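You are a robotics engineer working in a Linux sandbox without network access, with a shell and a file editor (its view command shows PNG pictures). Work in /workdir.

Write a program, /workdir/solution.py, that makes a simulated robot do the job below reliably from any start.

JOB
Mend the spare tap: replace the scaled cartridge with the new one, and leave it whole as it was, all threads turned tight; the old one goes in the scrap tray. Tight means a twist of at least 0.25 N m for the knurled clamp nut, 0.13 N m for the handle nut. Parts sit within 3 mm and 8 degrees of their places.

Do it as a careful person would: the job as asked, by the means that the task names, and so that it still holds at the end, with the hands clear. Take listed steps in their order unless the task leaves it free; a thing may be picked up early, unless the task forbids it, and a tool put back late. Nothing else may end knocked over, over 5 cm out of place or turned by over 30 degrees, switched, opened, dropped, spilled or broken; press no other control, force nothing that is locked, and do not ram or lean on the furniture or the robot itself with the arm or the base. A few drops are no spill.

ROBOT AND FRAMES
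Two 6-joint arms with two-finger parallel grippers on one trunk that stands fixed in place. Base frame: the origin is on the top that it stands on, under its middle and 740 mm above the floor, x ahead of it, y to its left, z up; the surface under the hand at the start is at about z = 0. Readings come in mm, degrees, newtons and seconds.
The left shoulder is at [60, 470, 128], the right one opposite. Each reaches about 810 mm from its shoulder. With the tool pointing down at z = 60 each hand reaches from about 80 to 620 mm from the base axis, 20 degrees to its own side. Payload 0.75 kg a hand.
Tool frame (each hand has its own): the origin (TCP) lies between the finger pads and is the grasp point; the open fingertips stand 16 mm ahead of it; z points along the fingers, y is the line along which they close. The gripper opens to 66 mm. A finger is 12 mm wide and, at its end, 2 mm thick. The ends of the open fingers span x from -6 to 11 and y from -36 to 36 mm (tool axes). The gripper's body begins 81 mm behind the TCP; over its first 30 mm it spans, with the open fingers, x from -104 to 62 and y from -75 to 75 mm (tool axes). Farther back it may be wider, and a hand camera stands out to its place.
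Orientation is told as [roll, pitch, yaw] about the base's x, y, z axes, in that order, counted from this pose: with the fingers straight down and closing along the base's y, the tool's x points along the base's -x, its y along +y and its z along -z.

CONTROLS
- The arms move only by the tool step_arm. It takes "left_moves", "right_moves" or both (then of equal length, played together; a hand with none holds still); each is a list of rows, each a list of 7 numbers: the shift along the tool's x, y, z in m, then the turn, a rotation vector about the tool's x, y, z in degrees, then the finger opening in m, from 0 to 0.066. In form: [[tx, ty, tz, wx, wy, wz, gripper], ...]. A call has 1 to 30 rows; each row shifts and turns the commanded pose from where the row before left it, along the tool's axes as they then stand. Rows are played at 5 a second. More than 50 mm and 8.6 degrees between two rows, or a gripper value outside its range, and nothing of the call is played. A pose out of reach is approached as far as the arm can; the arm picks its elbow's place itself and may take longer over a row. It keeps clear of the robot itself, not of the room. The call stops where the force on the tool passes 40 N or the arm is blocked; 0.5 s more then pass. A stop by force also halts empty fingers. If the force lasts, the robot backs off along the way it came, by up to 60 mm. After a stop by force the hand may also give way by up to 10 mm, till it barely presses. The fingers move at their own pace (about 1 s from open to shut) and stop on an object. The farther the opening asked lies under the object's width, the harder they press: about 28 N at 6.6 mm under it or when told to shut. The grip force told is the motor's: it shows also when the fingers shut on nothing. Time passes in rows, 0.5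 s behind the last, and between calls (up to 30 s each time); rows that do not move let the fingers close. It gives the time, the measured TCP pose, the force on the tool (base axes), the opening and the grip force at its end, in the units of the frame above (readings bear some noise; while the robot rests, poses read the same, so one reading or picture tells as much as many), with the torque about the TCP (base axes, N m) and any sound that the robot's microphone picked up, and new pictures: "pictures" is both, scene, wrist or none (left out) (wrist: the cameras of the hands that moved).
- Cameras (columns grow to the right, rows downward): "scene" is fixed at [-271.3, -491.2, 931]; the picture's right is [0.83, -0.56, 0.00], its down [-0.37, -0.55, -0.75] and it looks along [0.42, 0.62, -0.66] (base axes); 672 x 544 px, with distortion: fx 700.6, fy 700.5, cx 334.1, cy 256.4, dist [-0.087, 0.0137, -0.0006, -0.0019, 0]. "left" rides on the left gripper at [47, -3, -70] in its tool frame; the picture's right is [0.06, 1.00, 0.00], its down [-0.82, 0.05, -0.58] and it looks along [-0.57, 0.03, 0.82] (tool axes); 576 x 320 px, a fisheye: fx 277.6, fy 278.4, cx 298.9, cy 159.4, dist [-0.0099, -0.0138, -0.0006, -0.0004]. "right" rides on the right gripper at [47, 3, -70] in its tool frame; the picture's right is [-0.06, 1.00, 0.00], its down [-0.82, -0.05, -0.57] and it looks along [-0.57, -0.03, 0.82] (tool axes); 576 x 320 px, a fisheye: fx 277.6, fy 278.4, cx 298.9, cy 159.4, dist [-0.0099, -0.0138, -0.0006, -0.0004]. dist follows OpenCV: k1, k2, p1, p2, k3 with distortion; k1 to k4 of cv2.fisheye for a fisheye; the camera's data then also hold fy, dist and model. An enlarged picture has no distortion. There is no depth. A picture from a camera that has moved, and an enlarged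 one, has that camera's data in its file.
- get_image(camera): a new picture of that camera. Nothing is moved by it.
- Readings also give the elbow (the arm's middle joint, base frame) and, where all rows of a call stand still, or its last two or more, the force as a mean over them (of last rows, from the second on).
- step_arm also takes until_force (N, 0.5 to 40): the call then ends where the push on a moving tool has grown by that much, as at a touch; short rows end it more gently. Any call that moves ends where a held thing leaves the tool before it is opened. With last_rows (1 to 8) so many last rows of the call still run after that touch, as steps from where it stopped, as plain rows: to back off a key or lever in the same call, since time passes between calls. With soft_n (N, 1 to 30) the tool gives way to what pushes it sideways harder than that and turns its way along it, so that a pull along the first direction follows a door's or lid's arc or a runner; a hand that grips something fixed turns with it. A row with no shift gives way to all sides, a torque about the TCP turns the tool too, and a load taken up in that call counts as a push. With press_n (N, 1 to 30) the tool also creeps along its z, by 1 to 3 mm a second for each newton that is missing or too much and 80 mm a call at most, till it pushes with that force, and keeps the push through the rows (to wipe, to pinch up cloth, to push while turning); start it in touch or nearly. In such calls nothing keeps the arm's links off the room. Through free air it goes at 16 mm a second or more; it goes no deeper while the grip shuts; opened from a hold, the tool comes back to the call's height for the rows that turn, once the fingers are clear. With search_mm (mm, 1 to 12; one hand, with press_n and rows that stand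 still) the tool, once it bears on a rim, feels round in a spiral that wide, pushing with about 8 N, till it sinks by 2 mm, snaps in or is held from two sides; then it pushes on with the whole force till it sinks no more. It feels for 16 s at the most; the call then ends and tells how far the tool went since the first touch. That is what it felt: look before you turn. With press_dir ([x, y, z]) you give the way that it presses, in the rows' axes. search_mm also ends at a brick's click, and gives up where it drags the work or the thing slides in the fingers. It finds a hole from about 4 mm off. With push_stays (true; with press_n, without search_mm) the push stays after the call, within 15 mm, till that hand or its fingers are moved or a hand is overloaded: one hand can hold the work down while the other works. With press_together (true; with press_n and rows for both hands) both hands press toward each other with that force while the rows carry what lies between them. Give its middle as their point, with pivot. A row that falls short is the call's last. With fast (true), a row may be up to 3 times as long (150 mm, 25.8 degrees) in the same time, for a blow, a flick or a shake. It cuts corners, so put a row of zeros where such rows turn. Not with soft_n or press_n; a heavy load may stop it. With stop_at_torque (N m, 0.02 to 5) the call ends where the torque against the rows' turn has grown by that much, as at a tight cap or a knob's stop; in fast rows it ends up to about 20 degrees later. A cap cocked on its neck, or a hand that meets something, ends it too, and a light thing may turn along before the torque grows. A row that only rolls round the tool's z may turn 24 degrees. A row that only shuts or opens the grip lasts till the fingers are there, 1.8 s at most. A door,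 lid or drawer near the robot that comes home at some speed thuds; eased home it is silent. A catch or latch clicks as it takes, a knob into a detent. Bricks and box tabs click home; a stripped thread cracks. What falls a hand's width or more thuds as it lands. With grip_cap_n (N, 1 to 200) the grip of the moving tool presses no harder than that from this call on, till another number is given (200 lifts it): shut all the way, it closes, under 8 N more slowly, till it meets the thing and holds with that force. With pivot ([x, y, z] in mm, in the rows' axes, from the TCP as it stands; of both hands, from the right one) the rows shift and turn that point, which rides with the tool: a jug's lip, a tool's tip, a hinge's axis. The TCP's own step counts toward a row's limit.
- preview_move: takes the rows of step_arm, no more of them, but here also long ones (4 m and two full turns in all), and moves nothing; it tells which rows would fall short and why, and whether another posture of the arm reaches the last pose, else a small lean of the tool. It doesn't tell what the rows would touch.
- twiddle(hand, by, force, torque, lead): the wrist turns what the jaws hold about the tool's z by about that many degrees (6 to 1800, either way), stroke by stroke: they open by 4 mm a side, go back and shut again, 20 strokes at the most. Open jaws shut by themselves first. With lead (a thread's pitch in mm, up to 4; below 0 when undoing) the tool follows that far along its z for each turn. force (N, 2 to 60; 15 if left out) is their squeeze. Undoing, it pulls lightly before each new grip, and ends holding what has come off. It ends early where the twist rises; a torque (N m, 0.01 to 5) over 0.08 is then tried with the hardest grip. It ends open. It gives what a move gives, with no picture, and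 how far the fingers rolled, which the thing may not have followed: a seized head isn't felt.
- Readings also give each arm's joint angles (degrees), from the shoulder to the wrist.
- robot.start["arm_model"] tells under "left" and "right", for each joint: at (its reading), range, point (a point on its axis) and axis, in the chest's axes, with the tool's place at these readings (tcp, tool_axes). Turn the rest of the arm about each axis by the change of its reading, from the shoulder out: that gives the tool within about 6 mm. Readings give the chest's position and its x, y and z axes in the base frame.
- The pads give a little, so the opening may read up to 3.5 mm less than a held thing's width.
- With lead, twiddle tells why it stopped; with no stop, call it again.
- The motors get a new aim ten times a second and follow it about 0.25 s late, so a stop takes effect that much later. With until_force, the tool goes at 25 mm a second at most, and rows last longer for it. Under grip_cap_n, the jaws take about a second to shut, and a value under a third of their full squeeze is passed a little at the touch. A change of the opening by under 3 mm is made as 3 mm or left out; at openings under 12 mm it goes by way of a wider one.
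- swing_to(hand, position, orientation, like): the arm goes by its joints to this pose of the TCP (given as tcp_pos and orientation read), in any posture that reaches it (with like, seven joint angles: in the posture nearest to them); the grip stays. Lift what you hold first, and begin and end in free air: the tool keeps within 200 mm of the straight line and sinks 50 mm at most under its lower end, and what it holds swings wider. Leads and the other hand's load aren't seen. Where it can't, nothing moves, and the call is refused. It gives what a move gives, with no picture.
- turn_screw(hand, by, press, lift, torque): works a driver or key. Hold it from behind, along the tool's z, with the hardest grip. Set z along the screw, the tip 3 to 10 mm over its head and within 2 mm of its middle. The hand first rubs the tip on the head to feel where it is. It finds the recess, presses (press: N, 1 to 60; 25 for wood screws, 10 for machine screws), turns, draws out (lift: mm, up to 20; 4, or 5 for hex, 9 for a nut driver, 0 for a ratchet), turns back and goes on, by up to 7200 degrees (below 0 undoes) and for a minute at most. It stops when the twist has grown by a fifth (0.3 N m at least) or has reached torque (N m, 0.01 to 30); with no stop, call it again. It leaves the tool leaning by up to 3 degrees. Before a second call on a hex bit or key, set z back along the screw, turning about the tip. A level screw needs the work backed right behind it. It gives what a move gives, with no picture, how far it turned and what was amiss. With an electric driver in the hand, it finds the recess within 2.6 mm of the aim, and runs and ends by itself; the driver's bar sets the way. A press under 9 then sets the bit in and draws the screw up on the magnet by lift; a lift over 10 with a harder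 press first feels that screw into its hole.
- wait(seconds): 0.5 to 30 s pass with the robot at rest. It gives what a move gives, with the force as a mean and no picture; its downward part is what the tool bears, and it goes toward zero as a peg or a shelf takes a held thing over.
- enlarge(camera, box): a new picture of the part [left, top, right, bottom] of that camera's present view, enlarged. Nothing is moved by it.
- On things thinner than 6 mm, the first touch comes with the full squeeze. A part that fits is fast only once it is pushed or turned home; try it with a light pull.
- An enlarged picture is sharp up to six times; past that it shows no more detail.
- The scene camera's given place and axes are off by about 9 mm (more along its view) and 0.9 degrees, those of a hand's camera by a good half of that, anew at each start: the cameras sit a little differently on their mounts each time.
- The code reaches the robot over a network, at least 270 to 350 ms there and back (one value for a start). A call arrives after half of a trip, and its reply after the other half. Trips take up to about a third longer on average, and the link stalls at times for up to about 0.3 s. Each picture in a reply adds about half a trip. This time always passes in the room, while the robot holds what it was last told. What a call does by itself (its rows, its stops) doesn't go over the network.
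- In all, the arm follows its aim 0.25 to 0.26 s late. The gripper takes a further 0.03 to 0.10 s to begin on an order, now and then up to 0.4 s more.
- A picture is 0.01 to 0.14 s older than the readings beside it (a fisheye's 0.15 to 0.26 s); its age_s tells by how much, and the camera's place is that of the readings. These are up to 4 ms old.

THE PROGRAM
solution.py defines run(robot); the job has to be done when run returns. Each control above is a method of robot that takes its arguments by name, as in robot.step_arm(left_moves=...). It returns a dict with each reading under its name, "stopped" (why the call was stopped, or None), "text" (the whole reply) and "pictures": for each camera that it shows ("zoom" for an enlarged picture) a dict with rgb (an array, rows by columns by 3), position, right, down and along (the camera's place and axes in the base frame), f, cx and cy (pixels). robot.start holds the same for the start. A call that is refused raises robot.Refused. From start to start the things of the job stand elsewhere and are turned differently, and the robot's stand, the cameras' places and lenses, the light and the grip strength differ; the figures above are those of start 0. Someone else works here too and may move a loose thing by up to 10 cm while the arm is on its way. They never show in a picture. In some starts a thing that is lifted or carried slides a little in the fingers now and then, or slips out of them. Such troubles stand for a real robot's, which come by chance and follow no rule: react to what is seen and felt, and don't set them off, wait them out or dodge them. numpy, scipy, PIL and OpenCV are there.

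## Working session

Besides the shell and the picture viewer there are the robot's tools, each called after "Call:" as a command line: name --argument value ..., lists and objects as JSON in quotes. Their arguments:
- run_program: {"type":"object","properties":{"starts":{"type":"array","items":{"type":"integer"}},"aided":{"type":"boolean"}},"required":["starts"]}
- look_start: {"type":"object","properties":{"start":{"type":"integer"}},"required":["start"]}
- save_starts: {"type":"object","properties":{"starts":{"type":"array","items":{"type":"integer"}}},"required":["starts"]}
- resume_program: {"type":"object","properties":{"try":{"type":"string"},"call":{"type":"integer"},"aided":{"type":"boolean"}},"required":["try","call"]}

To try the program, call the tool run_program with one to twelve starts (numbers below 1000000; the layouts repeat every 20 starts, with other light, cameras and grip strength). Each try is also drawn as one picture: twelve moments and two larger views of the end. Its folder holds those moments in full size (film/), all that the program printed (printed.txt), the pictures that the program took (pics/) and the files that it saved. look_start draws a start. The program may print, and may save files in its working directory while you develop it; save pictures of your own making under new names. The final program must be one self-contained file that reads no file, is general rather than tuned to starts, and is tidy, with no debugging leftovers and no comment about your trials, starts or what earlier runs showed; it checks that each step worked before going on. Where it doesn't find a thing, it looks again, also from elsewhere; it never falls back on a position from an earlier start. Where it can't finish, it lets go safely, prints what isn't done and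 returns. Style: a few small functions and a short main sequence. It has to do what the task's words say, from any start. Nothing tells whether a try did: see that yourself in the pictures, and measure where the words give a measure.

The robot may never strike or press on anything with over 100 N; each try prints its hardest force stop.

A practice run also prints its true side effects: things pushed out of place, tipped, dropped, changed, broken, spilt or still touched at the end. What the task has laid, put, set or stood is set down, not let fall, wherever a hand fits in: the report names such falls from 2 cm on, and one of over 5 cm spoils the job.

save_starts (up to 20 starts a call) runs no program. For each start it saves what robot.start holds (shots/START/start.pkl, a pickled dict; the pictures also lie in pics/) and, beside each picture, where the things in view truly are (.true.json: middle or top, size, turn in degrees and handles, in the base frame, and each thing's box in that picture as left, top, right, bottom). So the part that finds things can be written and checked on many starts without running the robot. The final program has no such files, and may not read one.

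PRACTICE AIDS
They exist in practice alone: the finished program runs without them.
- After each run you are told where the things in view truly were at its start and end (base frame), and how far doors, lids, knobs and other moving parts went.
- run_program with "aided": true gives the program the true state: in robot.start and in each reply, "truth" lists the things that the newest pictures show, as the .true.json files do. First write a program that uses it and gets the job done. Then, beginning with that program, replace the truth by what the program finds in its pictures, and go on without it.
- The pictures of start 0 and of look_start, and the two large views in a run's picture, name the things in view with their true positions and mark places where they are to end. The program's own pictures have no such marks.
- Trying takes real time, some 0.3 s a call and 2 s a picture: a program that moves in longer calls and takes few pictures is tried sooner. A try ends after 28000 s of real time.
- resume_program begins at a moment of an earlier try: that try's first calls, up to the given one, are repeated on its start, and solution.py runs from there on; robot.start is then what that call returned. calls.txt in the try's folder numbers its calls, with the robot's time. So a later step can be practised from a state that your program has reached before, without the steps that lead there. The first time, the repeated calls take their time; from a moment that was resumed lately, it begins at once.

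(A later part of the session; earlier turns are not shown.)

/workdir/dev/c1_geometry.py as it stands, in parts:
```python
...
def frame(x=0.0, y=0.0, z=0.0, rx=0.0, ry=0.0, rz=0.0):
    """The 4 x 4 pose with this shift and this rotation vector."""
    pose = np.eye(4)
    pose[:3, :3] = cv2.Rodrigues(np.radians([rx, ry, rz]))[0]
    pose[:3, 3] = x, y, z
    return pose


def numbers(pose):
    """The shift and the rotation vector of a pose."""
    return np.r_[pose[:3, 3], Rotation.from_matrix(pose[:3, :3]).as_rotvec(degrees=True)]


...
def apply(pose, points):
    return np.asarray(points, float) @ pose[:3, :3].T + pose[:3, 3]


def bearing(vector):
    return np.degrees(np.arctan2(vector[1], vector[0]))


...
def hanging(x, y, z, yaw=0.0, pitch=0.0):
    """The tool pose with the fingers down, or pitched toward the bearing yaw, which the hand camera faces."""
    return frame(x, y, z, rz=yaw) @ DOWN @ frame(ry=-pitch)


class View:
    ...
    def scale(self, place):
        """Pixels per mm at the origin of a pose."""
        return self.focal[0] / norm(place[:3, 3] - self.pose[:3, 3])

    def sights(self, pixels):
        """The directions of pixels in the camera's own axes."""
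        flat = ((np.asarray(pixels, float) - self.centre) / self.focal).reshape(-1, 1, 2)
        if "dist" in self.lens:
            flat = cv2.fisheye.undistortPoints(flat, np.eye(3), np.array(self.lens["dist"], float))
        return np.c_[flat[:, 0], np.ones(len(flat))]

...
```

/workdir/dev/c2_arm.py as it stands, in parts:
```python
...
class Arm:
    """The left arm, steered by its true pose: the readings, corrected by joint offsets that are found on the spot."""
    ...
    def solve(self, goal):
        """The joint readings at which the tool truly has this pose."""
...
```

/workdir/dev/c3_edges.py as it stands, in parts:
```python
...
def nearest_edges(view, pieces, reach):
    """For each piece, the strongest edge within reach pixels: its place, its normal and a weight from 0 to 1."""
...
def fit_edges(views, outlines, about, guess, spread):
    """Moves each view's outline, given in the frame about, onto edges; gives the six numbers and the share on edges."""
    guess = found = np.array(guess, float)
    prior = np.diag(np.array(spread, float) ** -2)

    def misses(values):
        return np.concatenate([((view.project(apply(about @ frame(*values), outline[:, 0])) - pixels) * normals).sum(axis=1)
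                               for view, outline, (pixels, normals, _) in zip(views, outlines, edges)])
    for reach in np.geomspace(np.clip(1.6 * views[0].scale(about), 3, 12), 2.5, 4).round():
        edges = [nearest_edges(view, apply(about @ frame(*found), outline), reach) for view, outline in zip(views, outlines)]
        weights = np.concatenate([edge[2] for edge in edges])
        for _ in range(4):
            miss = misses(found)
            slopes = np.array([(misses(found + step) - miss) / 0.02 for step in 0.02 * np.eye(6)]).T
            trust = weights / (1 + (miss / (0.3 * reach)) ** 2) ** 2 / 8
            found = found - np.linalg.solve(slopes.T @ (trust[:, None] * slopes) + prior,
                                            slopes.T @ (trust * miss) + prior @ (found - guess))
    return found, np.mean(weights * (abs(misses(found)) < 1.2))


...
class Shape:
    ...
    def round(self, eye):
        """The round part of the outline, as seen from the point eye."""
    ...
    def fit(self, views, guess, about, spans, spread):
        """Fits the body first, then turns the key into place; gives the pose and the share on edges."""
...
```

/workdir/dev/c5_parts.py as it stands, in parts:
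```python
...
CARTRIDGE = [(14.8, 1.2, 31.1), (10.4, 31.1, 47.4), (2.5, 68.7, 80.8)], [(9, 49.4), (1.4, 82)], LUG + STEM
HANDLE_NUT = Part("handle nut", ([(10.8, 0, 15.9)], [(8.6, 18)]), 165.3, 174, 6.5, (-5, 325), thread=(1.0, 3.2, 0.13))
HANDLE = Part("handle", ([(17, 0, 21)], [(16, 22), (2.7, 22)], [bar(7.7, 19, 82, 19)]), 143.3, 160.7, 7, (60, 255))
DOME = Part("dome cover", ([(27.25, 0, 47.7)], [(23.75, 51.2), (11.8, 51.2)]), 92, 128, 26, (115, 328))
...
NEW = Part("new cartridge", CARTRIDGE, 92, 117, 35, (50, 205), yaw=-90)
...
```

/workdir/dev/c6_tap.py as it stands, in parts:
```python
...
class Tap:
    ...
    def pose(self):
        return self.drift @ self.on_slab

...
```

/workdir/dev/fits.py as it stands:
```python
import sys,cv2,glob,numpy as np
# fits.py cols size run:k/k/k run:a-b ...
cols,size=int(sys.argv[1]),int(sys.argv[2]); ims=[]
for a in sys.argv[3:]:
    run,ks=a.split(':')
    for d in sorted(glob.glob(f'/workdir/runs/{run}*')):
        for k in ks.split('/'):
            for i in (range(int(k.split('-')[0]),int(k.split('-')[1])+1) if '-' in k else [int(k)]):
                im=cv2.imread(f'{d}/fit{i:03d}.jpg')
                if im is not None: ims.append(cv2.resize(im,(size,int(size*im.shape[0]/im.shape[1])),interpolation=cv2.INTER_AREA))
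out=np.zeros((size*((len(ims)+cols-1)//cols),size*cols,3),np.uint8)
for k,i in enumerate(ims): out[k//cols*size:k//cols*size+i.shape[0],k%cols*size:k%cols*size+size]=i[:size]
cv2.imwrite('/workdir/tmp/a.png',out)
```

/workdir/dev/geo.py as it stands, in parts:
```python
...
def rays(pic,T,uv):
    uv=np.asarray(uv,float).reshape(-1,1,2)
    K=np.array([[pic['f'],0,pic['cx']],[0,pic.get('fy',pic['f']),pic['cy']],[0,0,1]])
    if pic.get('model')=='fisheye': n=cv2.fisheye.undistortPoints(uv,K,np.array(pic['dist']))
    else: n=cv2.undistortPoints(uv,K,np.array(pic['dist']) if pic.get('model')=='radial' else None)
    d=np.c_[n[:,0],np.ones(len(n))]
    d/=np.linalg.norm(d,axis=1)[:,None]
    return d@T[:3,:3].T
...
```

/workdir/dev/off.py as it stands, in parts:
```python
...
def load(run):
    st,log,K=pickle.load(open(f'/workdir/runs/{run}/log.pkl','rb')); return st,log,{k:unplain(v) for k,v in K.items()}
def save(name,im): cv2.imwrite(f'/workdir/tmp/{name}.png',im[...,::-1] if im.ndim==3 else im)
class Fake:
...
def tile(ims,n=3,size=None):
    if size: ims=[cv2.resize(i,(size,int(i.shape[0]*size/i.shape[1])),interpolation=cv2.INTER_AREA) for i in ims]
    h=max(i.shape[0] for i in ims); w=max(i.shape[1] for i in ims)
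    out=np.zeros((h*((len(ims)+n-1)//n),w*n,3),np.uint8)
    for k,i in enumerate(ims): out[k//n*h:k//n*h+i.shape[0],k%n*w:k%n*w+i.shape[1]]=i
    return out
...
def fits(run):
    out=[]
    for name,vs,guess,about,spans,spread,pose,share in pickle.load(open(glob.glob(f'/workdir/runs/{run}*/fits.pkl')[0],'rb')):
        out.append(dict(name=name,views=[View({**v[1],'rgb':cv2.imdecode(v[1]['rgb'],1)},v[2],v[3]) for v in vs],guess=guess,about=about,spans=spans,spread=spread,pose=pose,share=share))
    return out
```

View /workdir/tmp/a.png

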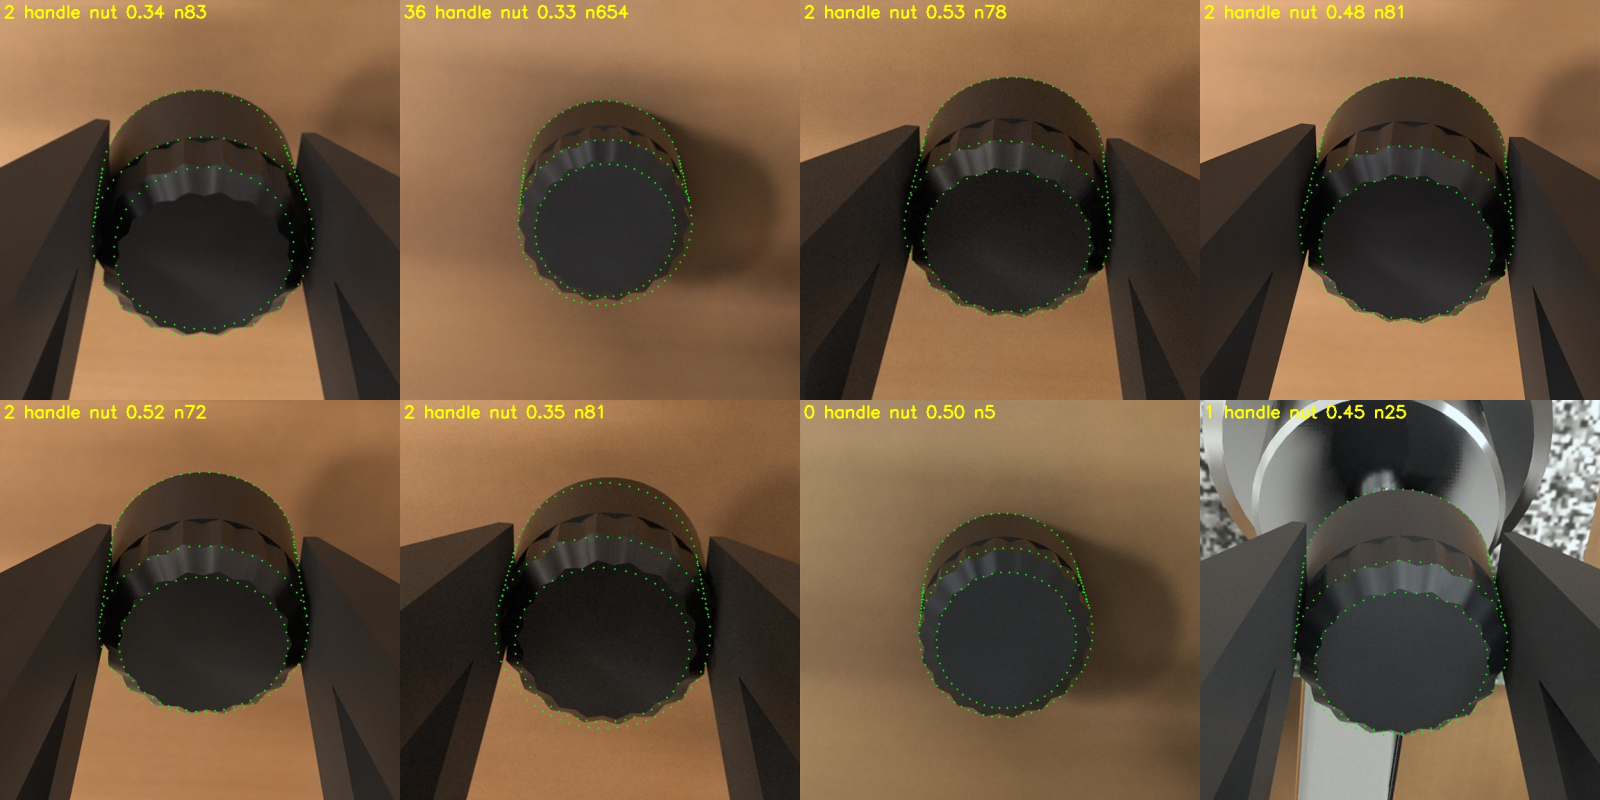

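```bash
cd /workdir && cat tmp/refit.py; sed -n 1,55p dev/off.py
```

```text
exec(open('/workdir/dev/off.py').read())
byname={v.name:v for v in list(globals().values()) if isinstance(v,Part)}
for run in sys.argv[1:]:
    for k,f in enumerate(fits(run)):
        if f['name']=='tap': continue
        p,s=byname[f['name']].fit(f['views'],f['guess'],f['about'],f['spans'],f['spread'])
        print(run,k,f['name'],'off',numbers(inv(f['about'])@p@inv(f['guess'])@f['about']),'%.2f'%s,'was',numbers(inv(f['about'])@f['pose']@inv(f['guess'])@f['about']),'%.2f'%f['share'])
import sys,pickle,glob,os
ns={}
src=''.join(open(f).read() for f in sorted(glob.glob('/workdir/dev/c[0-9]_*.py')))
exec(compile(src,'core','exec'),globals())
np.set_printoptions(precision=2, suppress=True, linewidth=160)
def unplain(v):
    if isinstance(v,tuple) and len(v)==4 and isinstance(v[0],str) and v[0]=='View': return View(v[1],v[2],v[3])
    if isinstance(v,list): return [unplain(x) for x in v]
    return v
def load(run):
    st,log,K=pickle.load(open(f'/workdir/runs/{run}/log.pkl','rb')); return st,log,{k:unplain(v) for k,v in K.items()}
def save(name,im): cv2.imwrite(f'/workdir/tmp/{name}.png',im[...,::-1] if im.ndim==3 else im)
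class Fake:
    def __init__(s,st): s.start=st
def tile(ims,n=3,size=None):
    if size: ims=[cv2.resize(i,(size,int(i.shape[0]*size/i.shape[1])),interpolation=cv2.INTER_AREA) for i in ims]
    h=max(i.shape[0] for i in ims); w=max(i.shape[1] for i in ims)
    out=np.zeros((h*((len(ims)+n-1)//n),w*n,3),np.uint8)
    for k,i in enumerate(ims): out[k//n*h:k//n*h+i.shape[0],k%n*w:k%n*w+i.shape[1]]=i
    return out
def field(v):
    if not hasattr(v,'fld'):
        s=tones(v); gx,gy=cv2.Sobel(s,-1,1,0)/8,cv2.Sobel(s,-1,0,1)/8
        xx,yy,xy=(gx*gx).sum(2),(gy*gy).sum(2),(gx*gy).sum(2)
        v.fld=np.dstack([xx-yy,2*xy])/(xx+yy+0.02**2)[...,None]
    return v.fld
def circ(r,z,n=90):
    t=np.linspace(0,2*np.pi,n,endpoint=False)[:,None]+[0,0.002]
    return np.dstack([r*np.cos(t),r*np.sin(t),np.full(t.shape,float(z))])
def cscore(V,T,r,z):
    s=0
    for v in V:
        p,n,ins=across(v,apply(T,circ(r,z))); d=np.c_[n[:,0]**2-n[:,1]**2,2*n[:,0]*n[:,1]]
        s+=np.mean((sample(field(v),p[None])[0]*d).sum(1)*ins)
    return s/len(V)
def peaks(V,T,rs,zs,n=12):
    S=np.array([[cscore(V,T,r,z) for r in rs] for z in zs]).astype(np.float32)
    m=(S==cv2.dilate(S,np.ones((7,5))))
    out=sorted([(round(float(S[i,j]),2),round(float(rs[j]),2),round(float(zs[i]),2)) for i,j in zip(*np.nonzero(m))],reverse=True)[:n]
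    return out,S
def draw(v,pieces,col=(0,255,0),im=None):
    im=v.rgb.copy() if im is None else im
    for p in v.project(pieces[:,0]):
        if abs(p).max()<5000: im[max(0,int(round(p[1]))):int(round(p[1]))+1,max(0,int(round(p[0]))):int(round(p[0]))+1]=col; cv2.circle(im,tuple(int(round(c)) for c in p),1,col,-1)
    return im
def overlay(v,shape,pose,col=(0,255,0)):
    im=v.rgb.copy()
    for p in v.project(apply(pose,shape.whole(apply(inv(pose),v.pose[:3,3])))[:,0]):
        if abs(p).max()<5000: cv2.circle(im,tuple(int(round(c)) for c in p),1,col,-1)
    return im
def fits(run):
    out=[]
    for name,vs,guess,about,spans,spread,pose,share in pickle.load(open(glob.glob(f'/workdir/runs/{run}*/fits.pkl')[0],'rb')):
        out.append(dict(name=name,views=[View({**v[1],'rgb':cv2.imdecode(v[1]['rgb'],1)},v[2],v[3]) for v in vs],guess=guess,about=about,spans=spans,spread=spread,pose=pose,share=share))
    return out
```

```bash
cd /workdir && cat > tmp/nutfit.py <<'EOF'
exec(open('/workdir/dev/off.py').read())
F={r:fits(r) for r in ('030_start3','030_start11','030_start14','030_start18','029_start8','028')}
good=[F['030_start11'][k] for k in (2,39,40)]+[F['030_start18'][k] for k in (2,39,40)]+[F['030_start14'][2],F['028'][1]]
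# radial profile of edge positions for hypothesised rims on the camera side / far side
for z in (0,10.0,10.4,10.8,11.2,15.5,15.9,16.3,18):
    out=[]
    for f in good:
        v=f['views'][0]; eye=apply(inv(f['pose']),v.pose[:3,3]); b=bearing(eye)
        row=[]
        for side in (0,180):
            t=np.radians(b+side+np.linspace(-55,55,80))[:,None]+[0,0.002]; r=8.4 if z==18 else 10.6
            P=np.dstack([r*np.cos(t),r*np.sin(t),np.full(t.shape,float(z))])
            pix,n,w=nearest_edges(v,apply(f['pose'],P),9)
            q=apply(inv(f['pose']),v.pose[:3,3]); rays=v.sights(pix)@(inv(f['pose'])@v.pose)[:3,:3].T
            pts=q+rays*((z-q[2])/rays[:,2:]); rr=norm(pts[:,:2],axis=1)
            row+=[np.average(rr,weights=w+1e-6),np.sqrt(np.cov(rr,aweights=w+1e-6)),w.mean()]
        out.append(row)
    print(z,np.median(out,axis=0))
f=good[0]; v=f['views'][0]; print(v.scale(f['pose']))
save('a',tile([good[0]['views'][0].rgb,F['030_start11'][38]['views'][0].rgb],2))
EOF
python3 tmp/nutfit.py
```

```text
0 [10.81  0.05  0.99 10.73  0.37  0.17]
10.0 [10.47  0.09  0.95 10.62  0.38  0.09]
10.4 [10.61  0.08  0.96 10.71  0.37  0.1 ]
10.8 [10.69  0.12  0.96 10.81  0.38  0.11]
11.2 [10.79  0.18  0.95 10.78  0.34  0.12]
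15.5 [10.43  0.22  0.98 10.69  0.24  1.  ]
15.9 [10.6   0.2   0.98 10.54  0.22  1.  ]
16.3 [10.77  0.2   0.96 10.29  0.24  0.99]
18 [8.71 0.16 0.96 8.58 0.16 0.99]
11.906971410078382
```

View /workdir/tmp/a.png

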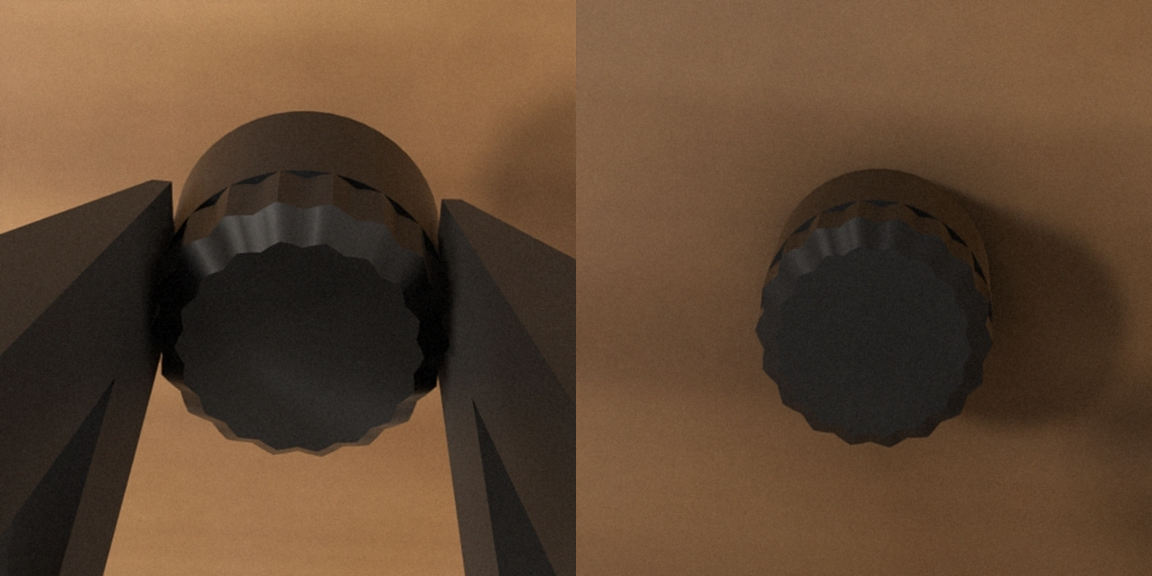

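```bash
cd /workdir && python3 - <<'EOF'
def sub(path, old, new):
    s=open(path).read(); assert s.count(old)==1,(path,old,s.count(old)); open(path,'w').write(s.replace(old,new))
sub('dev/c3_edges.py','''    for reach in np.geomspace(np.clip(1.6 * views[0].scale(about), 3, 12), 2.5, 4).round():''','''    scale = views[0].scale(about)
    close = max(1.2, 0.25 * scale)
    for reach in np.geomspace(np.clip(1.6 * scale, 3, 14), 2 * close, 4).round():''')
sub('dev/c3_edges.py','abs(misses(found)) < 1.2','abs(misses(found)) < close')
sub('dev/c5_parts.py','([(10.8, 0, 15.9)], [(8.6, 18)])','([(10.8, 0, 10.9), (10.55, 10.9, 15.9)], [(8.6, 18)])')
EOF
cat > tmp/refit2.py <<'EOF'
exec(open('/workdir/dev/off.py').read())
import re,collections
byname={v.name:v for v in list(globals().values()) if isinstance(v,Part)}
R=collections.defaultdict(list)
for run in sys.argv[1:]:
    for k,f in enumerate(fits(run)):
        if f['name'] not in byname: continue
        kind={4:'hand',6:'hover',20:'far',0:'tap'}[f['spans'][0]]
        p,s=byname[f['name']].fit(f['views'],f['guess'],f['about'],f['spans'],f['spread'])
        d=numbers(inv(f['about'])@p@inv(f['pose'])@f['about'])
        R[f['name'],kind].append('%.2f>%.2f'%(f['share'],s)+('' if norm(d[:3])<0.5 and norm(d[3:])<1.5 else '[%s:%d %s]'%(run[4:],k,np.round(d,1))))
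for k in sorted(R): print(k,*R[k])
EOF
python3 tmp/refit2.py 030_start3 030_start11 030_start14 030_start18 029_start8
```

```text
('clamp nut', 'hand') 0.92>0.95 0.88>0.95 0.88>0.95 0.91>0.97 0.92>0.97 0.92>0.96 0.95>0.98 0.96>0.97 0.94>0.97 0.95>0.97 0.92>0.95 0.92>0.97 0.94>0.98 0.88>0.94 0.87>0.94
('clamp nut', 'hover') 0.89>0.91 0.88>0.92 0.95>0.95 0.94>0.95 0.91>0.95
('clamp nut', 'tap') 0.24>0.27 0.34>0.39 0.28>0.31 0.90>0.90 0.22>0.28[start14:18 [ 0.1 -0.1 -1.1  0.7  0.1  0. ]] 0.89>0.90 0.27>0.33 0.86>0.88 0.25>0.28
('dome cover', 'hand') 0.77>0.82 0.82>0.86 0.84>0.86 0.38>0.42 0.87>0.90 0.89>0.93 0.90>0.91 0.90>0.91 0.87>0.89 0.83>0.84 0.86>0.89 0.87>0.89 0.91>0.94
('dome cover', 'hover') 0.85>0.89 0.67>0.77 0.91>0.93 0.89>0.90
('dome cover', 'tap') 0.35>0.35 0.74>0.74 0.41>0.40 0.82>0.82 0.38>0.38 0.38>0.38 0.82>0.82
('handle', 'hand') 0.68>0.70 0.74>0.78 0.76>0.78 0.69>0.72 0.72>0.75 0.77>0.78 0.57>0.60[start14:3 [-0.   0.   0.   0.  -0.1  2.1]] 0.74>0.79 0.78>0.82 0.80>0.84 0.74>0.76
('handle', 'hover') 0.77>0.77 0.83>0.82 0.79>0.78
('handle', 'tap') 0.26>0.26 0.48>0.48 0.30>0.29 0.62>0.62 0.28>0.29 0.57>0.56
('handle nut', 'far') 0.35>0.35 0.27>0.29[start3:38 [2.5 1.9 0.  0.  0.  0. ]] 0.28>0.24[start3:39 [-4.7  0.2 -0.1  0.  -0.  -0. ]]
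('handle nut', 'hand') 0.34>0.80[start3:2 [-1.   0.3  1.5 -0.4  9.6 -0. ]] 0.53>0.84[start11:2 [ 0.4  0.1 -0.8 -0.1 -0.3  0. ]] 0.53>0.81[start11:39 [ 0.5  0.1 -1.1 -0.2 -0.3  0. ]] 0.55>0.82 0.48>0.81[start14:2 [ 0.4  0.1 -0.8  0.2 -0.7 -0. ]] 0.52>0.83[start18:2 [ 0.4  0.  -0.6  0.1 -1.4 -0. ]] 0.52>0.80 0.54>0.81 0.35>0.85[start8:2 [ 0.9  0.4 -0.7 -0.6  0.1 -0. ]]
('handle nut', 'hover') 0.33>0.75[start3:36 [ 0.   0.2 -1.2  0.1  0.1  0. ]] 0.45>0.76[start11:38 [-0.1 -0.4  1.2  0.   0.1 -0. ]] 0.45>0.77[start18:38 [-0.  -0.4  1.1  0.   0.1 -0. ]]
('handle nut', 'tap') 0.14>0.18[start3:35 [-0.   0.  -4.6 -0.3  0.2  0. ]] 0.20>0.32[start11:37 [-0.   0.1 -0.9 -0.8  0.3  0. ]] 0.44>0.68[start11:41 [ 0.  -0.4  1.2  0.4  0.2 -0. ]] 0.10>0.18[start18:37 [ 0.   0.   0.5 -0.2  0.1  0. ]] 0.40>0.72[start18:41 [-0.1 -0.5  1.6  0.6  0.5 -0. ]]
('new cartridge', 'far') 0.73>0.73 0.67>0.67 0.16>0.16 0.81>0.81 0.80>0.80 0.19>0.19 0.76>0.76
('new cartridge', 'hand') 0.54>0.62 0.54>0.63 0.56>0.56 0.57>0.67 0.56>0.67 0.60>0.60 0.60>0.65 0.53>0.66 0.65>0.66 0.59>0.66 0.55>0.62 0.58>0.68 0.54>0.72
('new cartridge', 'hover') 0.62>0.68 0.58>0.65 0.60>0.61 0.55>0.66 0.54>0.68 0.66>0.66 0.66>0.76 0.62>0.75 0.67>0.67 0.62>0.71 0.64>0.71 0.55>0.67 0.56>0.73
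('new cartridge', 'tap') 0.25>0.30 0.48>0.56 0.25>0.32[start11:8 [-0.   0.  -4.2  0.  -0.   0. ]] 0.48>0.55 0.22>0.25[start14:8 [-0.   0.   3.5 -0.3  0.2  0. ]] 0.24>0.29[start14:17 [-0.1  0.  -1.4 -0.  -0.  -0. ]] 0.25>0.29 0.57>0.61 0.27>0.29[start8:8 [-0.1  0.   3.7 -0.1  0.2  0. ]] 0.48>0.58
('old cartridge', 'hand') 0.58>0.60 0.62>0.64 0.70>0.70 0.66>0.68 0.68>0.72
('stop ring', 'hand') 0.57>0.78 0.54>0.79 0.58>0.78 0.66>0.80 0.60>0.76 0.58>0.76 0.65>0.76 0.66>0.77 0.64>0.77 0.67>0.78 0.56>0.72 0.61>0.73 0.58>0.81[start8:5 [ 0.2  0.1 -0.6 -0.3  0.4 -0. ]]
('stop ring', 'hover') 0.67>0.81 0.78>0.81 0.77>0.80 0.78>0.80
('stop ring', 'tap') 0.08>0.13 0.79>0.85 0.15>0.21 0.79>0.86 0.08>0.11 0.80>0.87 0.08>0.13 0.82>0.85
```

```bash
cd /workdir && grep -E "fit.*(dome cover|clamp nut).*share 0.3|fit 17 new" runs/030*/out.txt | cut -c1-130; grep -h "fit 3 handle" runs/030_start14/out.txt; rm -f tmp/a.png; python3 dev/fits.py 4 400 030_start14:17/3/28 030_start11:4/30/31 030_start3:19/20
```

```text
runs/030_start11/out.txt:   fit 4 dome cover off [ 2.63 -0.06  6.45 -0.02  6.2   0.  ] share 0.38
runs/030_start14/out.txt:  fit 17 new cartridge off [-0.17 -0.04  1.64  0.25 -0.09  0.  ] share 0.24
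runs/030_start14/out.txt:  fit 28 dome cover off [ 0.   -0.02  4.56 -0.39  0.22  0.  ] share 0.38
runs/030_start18/out.txt:  fit 27 dome cover off [-0.09  0.13  0.31  0.33  0.09 -0.  ] share 0.38
runs/030_start3/out.txt:  fit 19 clamp nut off [-0.09 -0.02 -0.75  0.14 -0.35  0.  ] share 0.34
runs/030_start3/out.txt:  fit 25 dome cover off [-0.04 -0.08  0.3   0.11  0.27 -0.  ] share 0.35
   fit 3 handle off [ 0.57  0.31 -2.1   0.18 -2.17 -0.01] share 0.57
```

View /workdir/tmp/a.png

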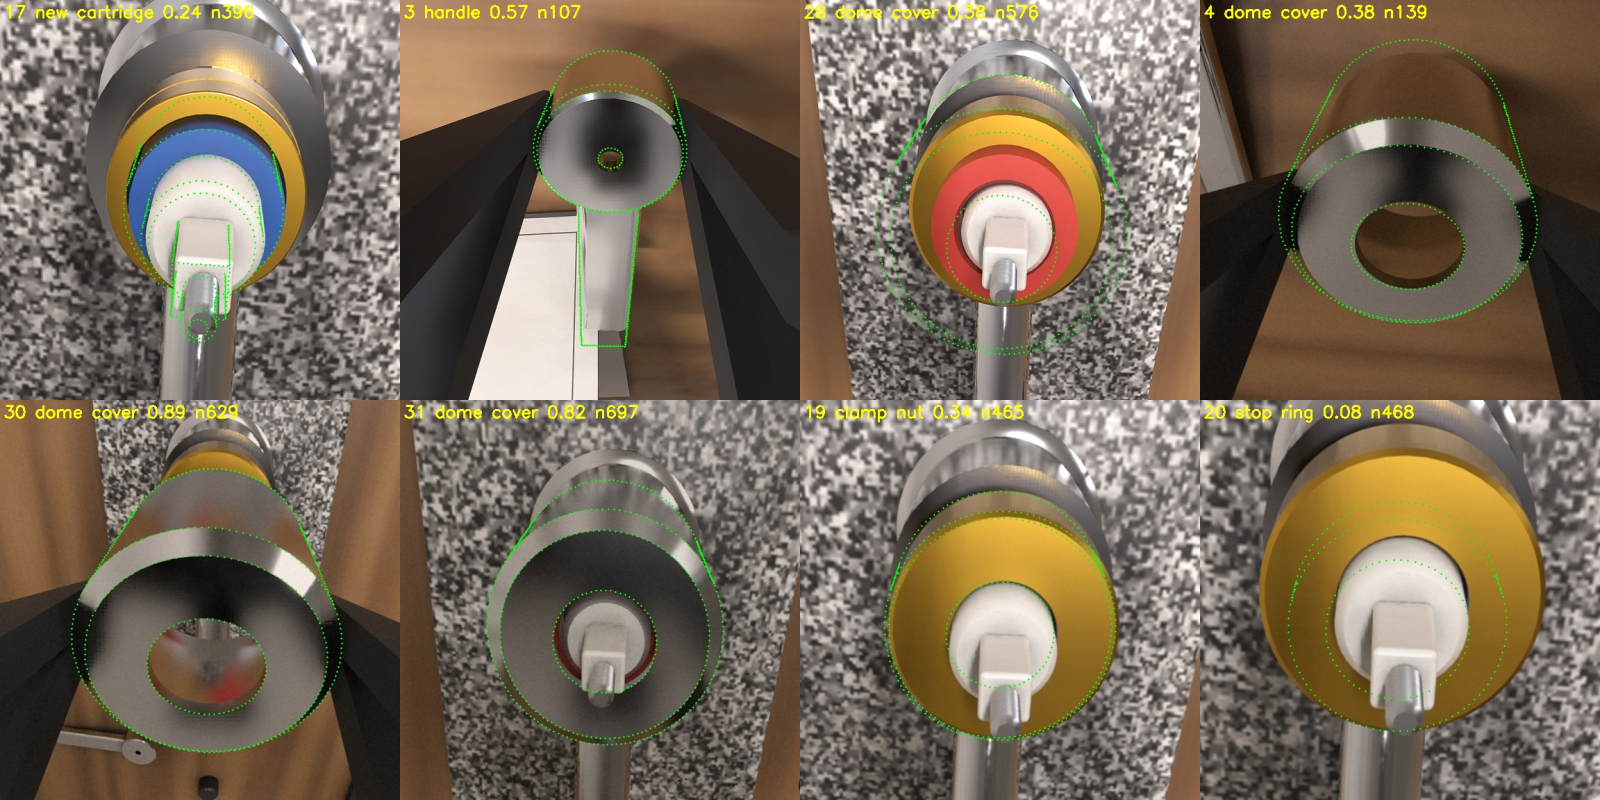

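```bash
cd /workdir && cat > tmp/leaf.py <<'EOF'
exec(open('/workdir/dev/off.py').read())
import json
for run in ('030_start14','030_start18'):
    st,log,K=load(run); last=None
    for n,(name,k,r) in enumerate(log):
        for t in r.get('truth') or []:
            if t['name']=='leaflet' and t['centre'][1]>-300:
                c=(t['centre'],t['yaw'])
                if c!=last: print(run,'call',n+1,name,c, t.get('size'))
                last=c
for s in range(20):
    L={}
    for f in glob.glob(f'/workdir/shots/{s}/pics/*.true.json'):
        d=json.load(open(f)); d=d if isinstance(d,list) else d.get('things',d)
        for t in d:
            if t['name']=='leaflet' and t['centre'][1]<-300: continue
            L[t['name']]=t
    o=np.array(L['handle nut']['centre'])*[1,1,0]
    print(s,o[:2],*[(n,np.array(L[n]['centre'])[:2]-o[:2],L[n].get('yaw'),L[n].get('size')) for n in ('leaflet',) if n in L])
EOF
python3 tmp/leaf.py; grep STATE runs/030_start14/out.txt | head -8;  grep STATE runs/030_start18/out.txt | head -8
```

```text
030_start14 call 1 step_arm ([505.0, 258.0, 133.0], -80.0) [420.0, 193.0, 265.0]
030_start14 call 106 step_arm ([516.0, 257.0, 133.0], -83.0) [420.0, 193.0, 265.0]
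030_start14 call 108 step_arm ([525.0, 256.0, 133.0], -85.0) [420.0, 193.0, 265.0]
030_start14 call 109 step_arm ([526.0, 256.0, 133.0], -85.0) [420.0, 193.0, 265.0]
030_start14 call 110 step_arm ([527.0, 256.0, 133.0], -86.0) [420.0, 193.0, 265.0]
030_start18 call 1 step_arm ([503.0, 278.0, 133.0], -80.0) [420.0, 193.0, 265.0]
030_start18 call 98 step_arm ([512.0, 278.0, 133.0], -82.0) [420.0, 193.0, 265.0]
030_start18 call 100 step_arm ([523.0, 279.0, 133.0], -85.0) [420.0, 193.0, 265.0]
030_start18 call 133 step_arm ([527.0, 278.0, 133.0], -85.0) [420.0, 193.0, 265.0]
030_start18 call 135 step_arm ([528.0, 278.0, 133.0], -86.0) [420.0, 193.0, 265.0]
030_start18 call 585 step_arm ([529.0, 279.0, 133.0], -86.0) [420.0, 193.0, 265.0]
0 [270. 203.]
1 [270. 153.] ('leaflet', array([285., -21.]), -85.0, [420.0, 193.0, 265.0])
2 [320. 203.] ('leaflet', array([287.,  52.]), -89.0, [420.0, 193.0, 265.0])
3 [270. 153.] ('leaflet', array([279., 102.]), -86.0, [420.0, 193.0, 265.0])
4 [270. 153.] ('leaflet', array([269.,  76.]), -92.0, [420.0, 193.0, 265.0])
5 [270. 203.] ('leaflet', array([261.,  80.]), -89.0, [420.0, 193.0, 265.0])
6 [270. 153.] ('leaflet', array([275.,   8.]), -82.0, [420.0, 193.0, 265.0])
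7 [320. 153.] ('leaflet', array([275., 128.]), -86.0, [420.0, 193.0, 265.0])
8 [270. 203.] ('leaflet', array([291.,   3.]), -94.0, [420.0, 193.0, 265.0])
9 [320. 203.] ('leaflet', array([227.,  92.]), -101.0, [420.0, 193.0, 265.0])
10 [320. 203.]
11 [320. 153.]
12 [270. 153.] ('leaflet', array([251.,   7.]), -91.0, [420.0, 193.0, 265.0])
13 [270. 153.] ('leaflet', array([229., -51.]), -95.0, [420.0, 193.0, 265.0])
14 [270. 203.] ('leaflet', array([235.,  55.]), -80.0, [420.0, 193.0, 265.0])
15 [270. 153.] ('leaflet', array([280.,  67.]), -79.0, [420.0, 193.0, 265.0])
16 [270. 203.] ('leaflet', array([233., -23.]), -93.0, [420.0, 193.0, 265.0])
17 [270. 153.]
18 [270. 153.] ('leaflet', array([233., 125.]), -80.0, [420.0, 193.0, 265.0])
19 [270. 153.] ('leaflet', array([238., 106.]), -91.0, [420.0, 193.0, 265.0])
STATE cal call 32
STATE off handle nut call 92
STATE off handle call 116
STATE off dome cover call 152
STATE off stop ring call 182
STATE off clamp nut call 254
STATE scrap call 294
STATE on new cartridge call 396
STATE cal call 32
STATE off handle nut call 80
STATE off handle call 111
STATE off dome cover call 144
STATE off stop ring call 172
STATE off clamp nut call 240
STATE scrap call 287
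STATE on new cartridge call 377
```

View /workdir/shots/18/pics/000_scene.png

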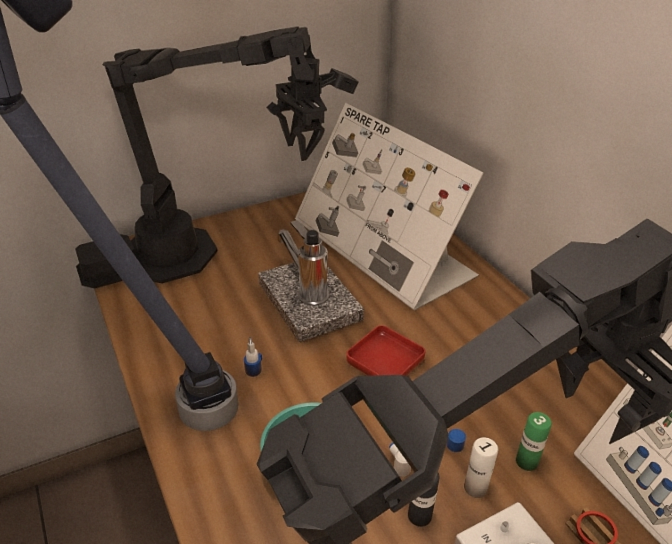

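```bash
cd /workdir && cat > tmp/elbow.py <<'EOF'
exec(open('/workdir/dev/off.py').read())
import json
st=pickle.load(open('/workdir/shots/18/start.pkl','rb')); a=Arm(Fake(st))
print(a.limits.T, a.points)
def elbow(j):
    chain=np.eye(4)
    for i,(point,axis,angle) in enumerate(zip(a.points,a.axes,j-a.home)):
        if i==2: return apply(chain,point)
        turn=frame(0,0,0,*axis*angle); turn[:3,3]=point-turn[:3,:3]@point; chain=chain@turn
for r in (120,140,160,180,200,220,240,260,300):
    row=[]
    for z in (20,70,225):
        try: j=a.solve(hanging(60+r,470,z)); e=elbow(j); row.append('z%d: e_r %.0f e_z %.0f j %s'%(z,e[0]-60,e[2],np.round(j[[1,2,4]])))
        except Trouble as t: row.append('z%d: no'%z)
    print(r,*row,sep=' | ')
for s in range(20):
    L={}
    for f in glob.glob(f'/workdir/shots/{s}/pics/*.true.json'):
        d=json.load(open(f)); d=d if isinstance(d,list) else d.get('things',d)
        for t in d: L[t['name']]=t
    o=np.array(L['handle nut']['centre'])[:2]
    print(s,o,*[(n[:7],np.array(L[n]['centre'])[:2]-o) for n in ('new cartridge','scrap','scrap tray') if n in L])
EOF
python3 tmp/elbow.py
```

```text
[[-175. -104.    2. -175. -105. -175.]
 [ 175.   70.  178.  175.  126.  175.]] [[ 60.  470.2  80.1]
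 [ 60.  470.2 128.1]
 [ 73.9 459.8 433.5]
 [230.6 342.  473. ]
 [309.  283.1 492.8]
 [307.9 283.9 388.1]]
120 | z20: e_r -108 e_z 414 j [-32. 162.  50.] | z70: e_r -154 e_z 393 j [-41. 156.  66.] | z225: e_r -176 e_z 378 j [-46. 127.  99.]
140 | z20: e_r -80 e_z 423 j [-26. 159.  47.] | z70: e_r -127 e_z 406 j [-36. 153.  63.] | z225: e_r -158 e_z 390 j [-42. 126.  97.]
160 | z20: e_r -55 e_z 429 j [-22. 156.  46.] | z70: e_r -101 e_z 417 j [-31. 150.  61.] | z225: e_r -139 e_z 401 j [-38. 124.  95.]
180 | z20: e_r -32 e_z 432 j [-17. 152.  45.] | z70: e_r -77 e_z 424 j [-26. 147.  59.] | z225: e_r -120 e_z 410 j [-34. 121.  93.]
200 | z20: e_r -10 e_z 434 j [-13. 149.  45.] | z70: e_r -54 e_z 429 j [-21. 144.  58.] | z225: e_r -100 e_z 417 j [-30. 119.  91.]
220 | z20: e_r 10 e_z 434 j [ -9. 145.  45.] | z70: e_r -32 e_z 432 j [-17. 140.  57.] | z225: e_r -80 e_z 423 j [-26. 116.  90.]
240 | z20: e_r 29 e_z 433 j [ -6. 141.  45.] | z70: e_r -11 e_z 434 j [-13. 136.  57.] | z225: e_r -60 e_z 428 j [-23. 113.  89.]
260 | z20: e_r 47 e_z 430 j [ -2. 137.  45.] | z70: e_r 9 e_z 434 j [-10. 133.  57.] | z225: e_r -40 e_z 431 j [-19. 110.  89.]
300 | z20: e_r 80 e_z 423 j [  4. 129.  47.] | z70: e_r 47 e_z 430 j [ -2. 125.  58.] | z225: e_r 0 e_z 434 j [-11. 103.  88.]Traceback (most recent call last):
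  File "/workdir/tmp/elbow.py", line 22, in <module>
    print(s,o,*[(n[:7],np.array(L[n]['centre'])[:2]-o) for n in ('new cartridge','scrap','scrap tray') if n in L])
                                ~~~~^^^^^^^^^^
KeyError: 'centre'
```

```bash
cd /workdir
cat > tmp/slide.py <<'EOF'
exec(open('/workdir/dev/off.py').read())
for run,name,lo,hi in (('030_start11','dome',130,150),('030_start14','dome',596,636)):
    st,log,K=load(run)
    for n in range(lo,hi):
        nm,k,r=log[n]
        for t in r.get('truth') or []:
            if name in t['name'] and 'left_tcp_pos' in r: print(run,n+1,nm,np.array(t['centre'])-r['left_tcp_pos'],t['tilt'],r['left_grip_width'],r['left_grip_force'],r['left_contact_force'][2])
f=fits('030_start11')[4]
for spans in ([4,0,5,0,8,10],[4,0,12,0,8,10],[6,0,12,0,14,10]):
    p,s=DOME.fit(f['views'],f['guess'],f['about'],spans,f['spread']); print(numbers(inv(f['about'])@p@inv(f['guess'])@f['about']),s)
    p,s=DOME.fit(f['views'],p,f['about'],spans,f['spread']); print('  ',numbers(inv(f['about'])@p@inv(f['guess'])@f['about']),s)
EOF
python3 tmp/slide.py
```

```text
030_start11 131 step_arm [ -1.8  -3.5 -16.9] 0 66.0 0.0 -2.5
030_start11 132 step_arm [ -2.1  -3.3 -17.1] 0 52.8 30.3 -0.7
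030_start11 133 step_arm [ -2.   -3.1 -16.3] 0 52.8 30.3 -2.1
030_start11 134 step_arm [ -2.   -3.1 -16.5] 0 52.8 29.8 -2.2
030_start11 135 step_arm [ -2.1  -3.  -16.3] 0 52.8 29.7 -4.2
030_start11 136 step_arm [ -3.1  -3.5 -16.7] 0 52.8 30.5 -4.1
030_start11 137 step_arm [ -0.1  -0.7 -18.3] 1 52.8 29.3 0.3
030_start11 138 step_arm [ -0.8  -0.8 -25.5] 3 52.8 29.6 3.2
030_start11 140 step_arm [  1.5  -0.7 -24.9] 2 52.8 29.5 -1.1
030_start11 141 step_arm [  2.2   0.5 -24.4] 3 52.8 30.2 -1.2
030_start11 142 step_arm [  2.2   0.5 -24.1] 3 52.8 29.5 2.7
030_start11 143 step_arm [  2.2   0.4 -24.1] 3 52.8 29.5 4.7
030_start11 144 step_arm [  2.1   0.4 -24.1] 3 52.8 29.6 4.2
030_start11 145 step_arm [  2.    0.3 -25. ] 3 52.8 30.1 5.4
030_start11 146 step_arm [  1.7   0.2 -25. ] 2 52.8 30.1 6.3
030_start11 147 step_arm [  2.1   0.2 -24.5] 1 52.8 30.0 6.4
030_start11 148 step_arm [  1.5   0.2 -24.1] 1 52.8 30.4 8.0
030_start11 149 step_arm [  1.2   0.2 -24.9] 0 52.8 30.0 11.4
030_start11 150 step_arm [  1.7   0.4 -25. ] 0 52.8 29.8 4.5
030_start14 597 step_arm [  1.    0.5 -18.7] 0 52.8 32.6 0.3
030_start14 598 step_arm [  0.5   0.3 -18.5] 0 52.8 33.0 -5.1
030_start14 599 step_arm [  0.7   0.5 -19. ] 0 52.8 32.9 -5.0
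030_start14 600 step_arm [  1.7   1.1 -18.8] 1 52.8 33.1 -0.4
030_start14 603 step_arm [  1.1   1.5 -18.1] 0 52.8 32.9 -1.1
030_start14 604 step_arm [  1.    2.  -18.6] 0 52.8 32.7 -3.1
030_start14 605 step_arm [  1.2   2.2 -18.7] 0 52.8 33.2 -1.4
030_start14 606 step_arm [  0.8   1.5 -17.9] 0 52.8 33.2 3.8
030_start14 607 step_arm [  0.5   1.8 -18.6] 1 52.8 32.9 0.3
030_start14 610 step_arm [  0.6   1.6 -25.4] 2 52.8 32.7 3.6
030_start14 611 step_arm [  0.4   1.7 -26.1] 2 52.8 33.1 3.8
030_start14 612 step_arm [  1.5   1.8 -25.5] 2 52.8 33.2 4.1
030_start14 613 step_arm [  1.4   1.6 -25.9] 2 52.8 32.8 3.5
030_start14 614 step_arm [  1.5   1.6 -25.8] 2 52.8 32.8 3.2
030_start14 615 step_arm [  1.1   1.6 -25.9] 2 52.8 33.2 3.8
030_start14 616 step_arm [  1.2   1.6 -25.8] 2 52.8 32.9 3.6
030_start14 617 step_arm [  1.3   1.6 -25.5] 2 52.8 32.9 3.4
030_start14 618 step_arm [  1.3   1.5 -26. ] 2 52.8 32.8 2.5
030_start14 619 step_arm [  1.3   1.6 -25.6] 2 52.8 33.0 3.9
030_start14 620 step_arm [  1.3   1.5 -25.7] 2 52.8 32.7 2.9
030_start14 621 step_arm [  1.    1.6 -25.2] 2 52.8 33.3 3.7
030_start14 622 step_arm [  1.2   1.7 -25.3] 2 52.8 32.8 3.9
030_start14 623 step_arm [  1.1   1.7 -25.9] 2 52.8 32.7 3.8
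030_start14 624 step_arm [  1.3   2.  -25.6] 2 52.8 32.7 4.2
030_start14 625 step_arm [  0.5   1.7 -25.9] 2 52.8 33.2 2.7
030_start14 626 step_arm [  0.4   2.  -25.5] 1 52.8 32.9 5.5
030_start14 627 step_arm [  0.5   1.9 -25.9] 0 52.8 33.3 14.0
030_start14 628 step_arm [  0.9   1.8 -25.9] 0 52.8 32.8 9.7
030_start14 629 step_arm [  0.8   1.9 -25.9] 0 52.8 32.6 14.1
030_start14 630 step_arm [  0.7   2.1 -25.7] 1 52.8 32.5 13.3
030_start14 631 step_arm [  0.8   2.2 -25.5] 1 52.8 33.1 13.4
030_start14 632 step_arm [  0.9   2.4 -25.5] 1 52.8 33.2 14.5
030_start14 633 step_arm [  0.8   2.3 -25.4] 1 53.0 32.8 14.5
030_start14 634 step_arm [  0.7   2.3 -25.4] 1 53.0 32.9 14.8
[ 2.52 -0.05  6.55 -0.04  6.05  0.  ] 0.42236525
   [ 0.44  0.38  8.62 -0.11  3.27 -0.  ] 0.93785113
[ 0.44  0.38  8.62 -0.09  3.27 -0.  ] 0.936875
   [ 0.43  0.39  8.62 -0.13  3.26 -0.  ] 0.9375321
[ 0.44  0.38  8.62 -0.09  3.27 -0.  ] 0.936875
   [ 0.43  0.39  8.62 -0.13  3.26 -0.  ] 0.9375321
```

```bash
cd /workdir && cat > tmp/tw.py <<'EOF'
exec(open('/workdir/dev/off.py').read())
for run,name,lo,hi in (('030_start18','handle nut',816,950),('030_start11','handle nut',848,898),('030_start18','clamp nut',463,510)):
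    st,log,K=load(run); out=[]
    for n in range(lo,hi):
        nm,k,r=log[n]
        T={t['name']:t for t in r.get('truth') or []}
        t=[v for q,v in T.items() if name in q]
        if t and nm=='step_arm' and r['left_grip_force']>5: out.append('%d:%.0f/%.0f/%s/%.2f'%(n+1,r['left_joint angles'][6],t[0]['yaw'],T.get('tap handle',{}).get('yaw',''),r['left_moment'][2]))
    print(run,name,*out[::2] if len(out)>60 else out)
EOF
python3 tmp/tw.py
```

```text
030_start18 handle nut 817:162/130/180.0/0.03 819:35/6/180.0/-0.05 821:34/5/180.0/0.07 823:32/4/180.0/0.10 825:31/3/180.0/0.14 827:30/1/180.0/0.11 829:28/0/180.0/0.11 831:26/-1/180.0/0.13 833:25/-2/179.0/0.17 835:23/-4/179.0/0.15 837:22/-5/179.0/0.22 839:20/-6/179.0/0.17 851:163/-6/179.0/-0.01 853:160/1/179.0/-0.05 855:160/1/179.0/0.13 857:158/-1/179.0/0.15 859:157/-2/179.0/0.15 861:155/-3/179.0/0.15 863:154/-4/179.0/0.18 865:152/-5/179.0/0.16 867:150/-7/179.0/0.17 869:149/-7/179.0/0.18 871:148/-8/179.0/0.23 873:146/-9/179.0/0.17 884:162/-9/178.0/-0.02 886:160/-9/179.0/-0.12 888:160/-9/179.0/0.12 890:160/-9/178.0/0.18 892:158/-10/178.0/0.21 894:156/-11/178.0/0.17 896:154/-11/178.0/0.19 898:153/-12/178.0/0.16 900:151/-12/178.0/0.15 902:149/-12/178.0/0.11 904:148/-13/178.0/0.18 906:146/-13/178.0/0.20 913:163/-13/178.0/-0.02 915:160/-13/178.0/-0.10 917:160/-13/178.0/0.09 919:160/-13/178.0/0.19 921:158/-14/178.0/0.23 923:156/-14/178.0/0.20 925:155/-15/178.0/0.21 927:153/-15/178.0/0.21 929:151/-16/178.0/0.19 931:150/-16/178.0/0.17 933:147/-16/178.0/0.15 935:146/-16/178.0/0.15 943:162/-16/178.0/0.01 945:160/-16/178.0/-0.10 947:160/-16/178.0/0.12 949:159/-17/177.0/0.29
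030_start11 handle nut 849:160/125/180.0/0.02 850:18/-10/180.0/-0.08 851:19/-10/180.0/-0.03 852:19/-10/180.0/0.02 853:18/-11/180.0/0.11 854:18/-11/180.0/0.04 855:16/-12/180.0/0.11 856:16/-13/180.0/0.09 857:15/-14/180.0/0.11 858:14/-14/180.0/0.11 859:14/-15/180.0/0.12 860:13/-16/179.0/0.13 861:12/-17/179.0/0.13 862:11/-17/179.0/0.16 863:11/-18/179.0/0.09 864:10/-19/179.0/0.13 865:9/-19/179.0/0.11 866:8/-20/179.0/0.14 867:7/-21/179.0/0.12 868:7/-22/179.0/0.14 869:6/-22/179.0/0.15 870:5/-23/179.0/0.15 871:4/-24/179.0/0.12 878:160/-24/179.0/0.02 879:160/-24/179.0/0.05 880:157/-27/179.0/-0.19 881:158/-27/179.0/-0.16 882:158/-26/179.0/0.01 883:158/-27/179.0/0.13 884:157/-27/179.0/0.21 885:157/-27/179.0/0.21 886:156/-28/179.0/0.20 887:155/-29/179.0/0.23 888:155/-30/179.0/0.24 889:154/-30/179.0/0.22 890:153/-31/179.0/0.24 891:152/-32/179.0/0.22 892:151/-33/179.0/0.23 893:151/-33/179.0/0.22 894:150/-34/179.0/0.27 895:149/-35/179.0/0.26 896:148/-35/179.0/0.29
030_start18 clamp nut 464:162/124/90.0/0.01 465:19/-13/90.0/-0.06 466:19/-13/90.0/-0.05 467:19/-13/90.0/0.06 468:18/-14/90.0/0.06 469:18/-14/90.0/0.10 470:17/-15/90.0/0.12 471:16/-16/90.0/0.08 472:16/-16/90.0/0.10 473:15/-17/90.0/0.14 474:14/-17/90.0/0.13 475:13/-18/90.0/0.14 476:12/-18/90.0/0.15 477:12/-19/90.0/0.12 478:11/-19/90.0/0.17 479:10/-20/90.0/0.21 480:9/-21/90.0/0.17 481:9/-21/90.0/0.21 482:8/-22/90.0/0.20 483:8/-22/90.0/0.24 484:7/-23/90.0/0.27 485:6/-24/90.0/0.24 486:5/-24/90.0/0.28 495:162/-24/90.0/-0.06 496:162/-24/90.0/-0.07 497:155/-24/90.0/-0.26 498:155/-24/90.0/-0.24 499:156/-23/90.0/-0.09 500:156/-23/90.0/0.05 501:156/-23/90.0/0.14 502:155/-24/90.0/0.27 503:155/-24/90.0/0.32 504:154/-25/90.0/0.28 505:154/-25/90.0/0.32 506:153/-26/90.0/0.44 507:153/-26/90.0/0.42 508:152/-27/90.0/0.45
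```

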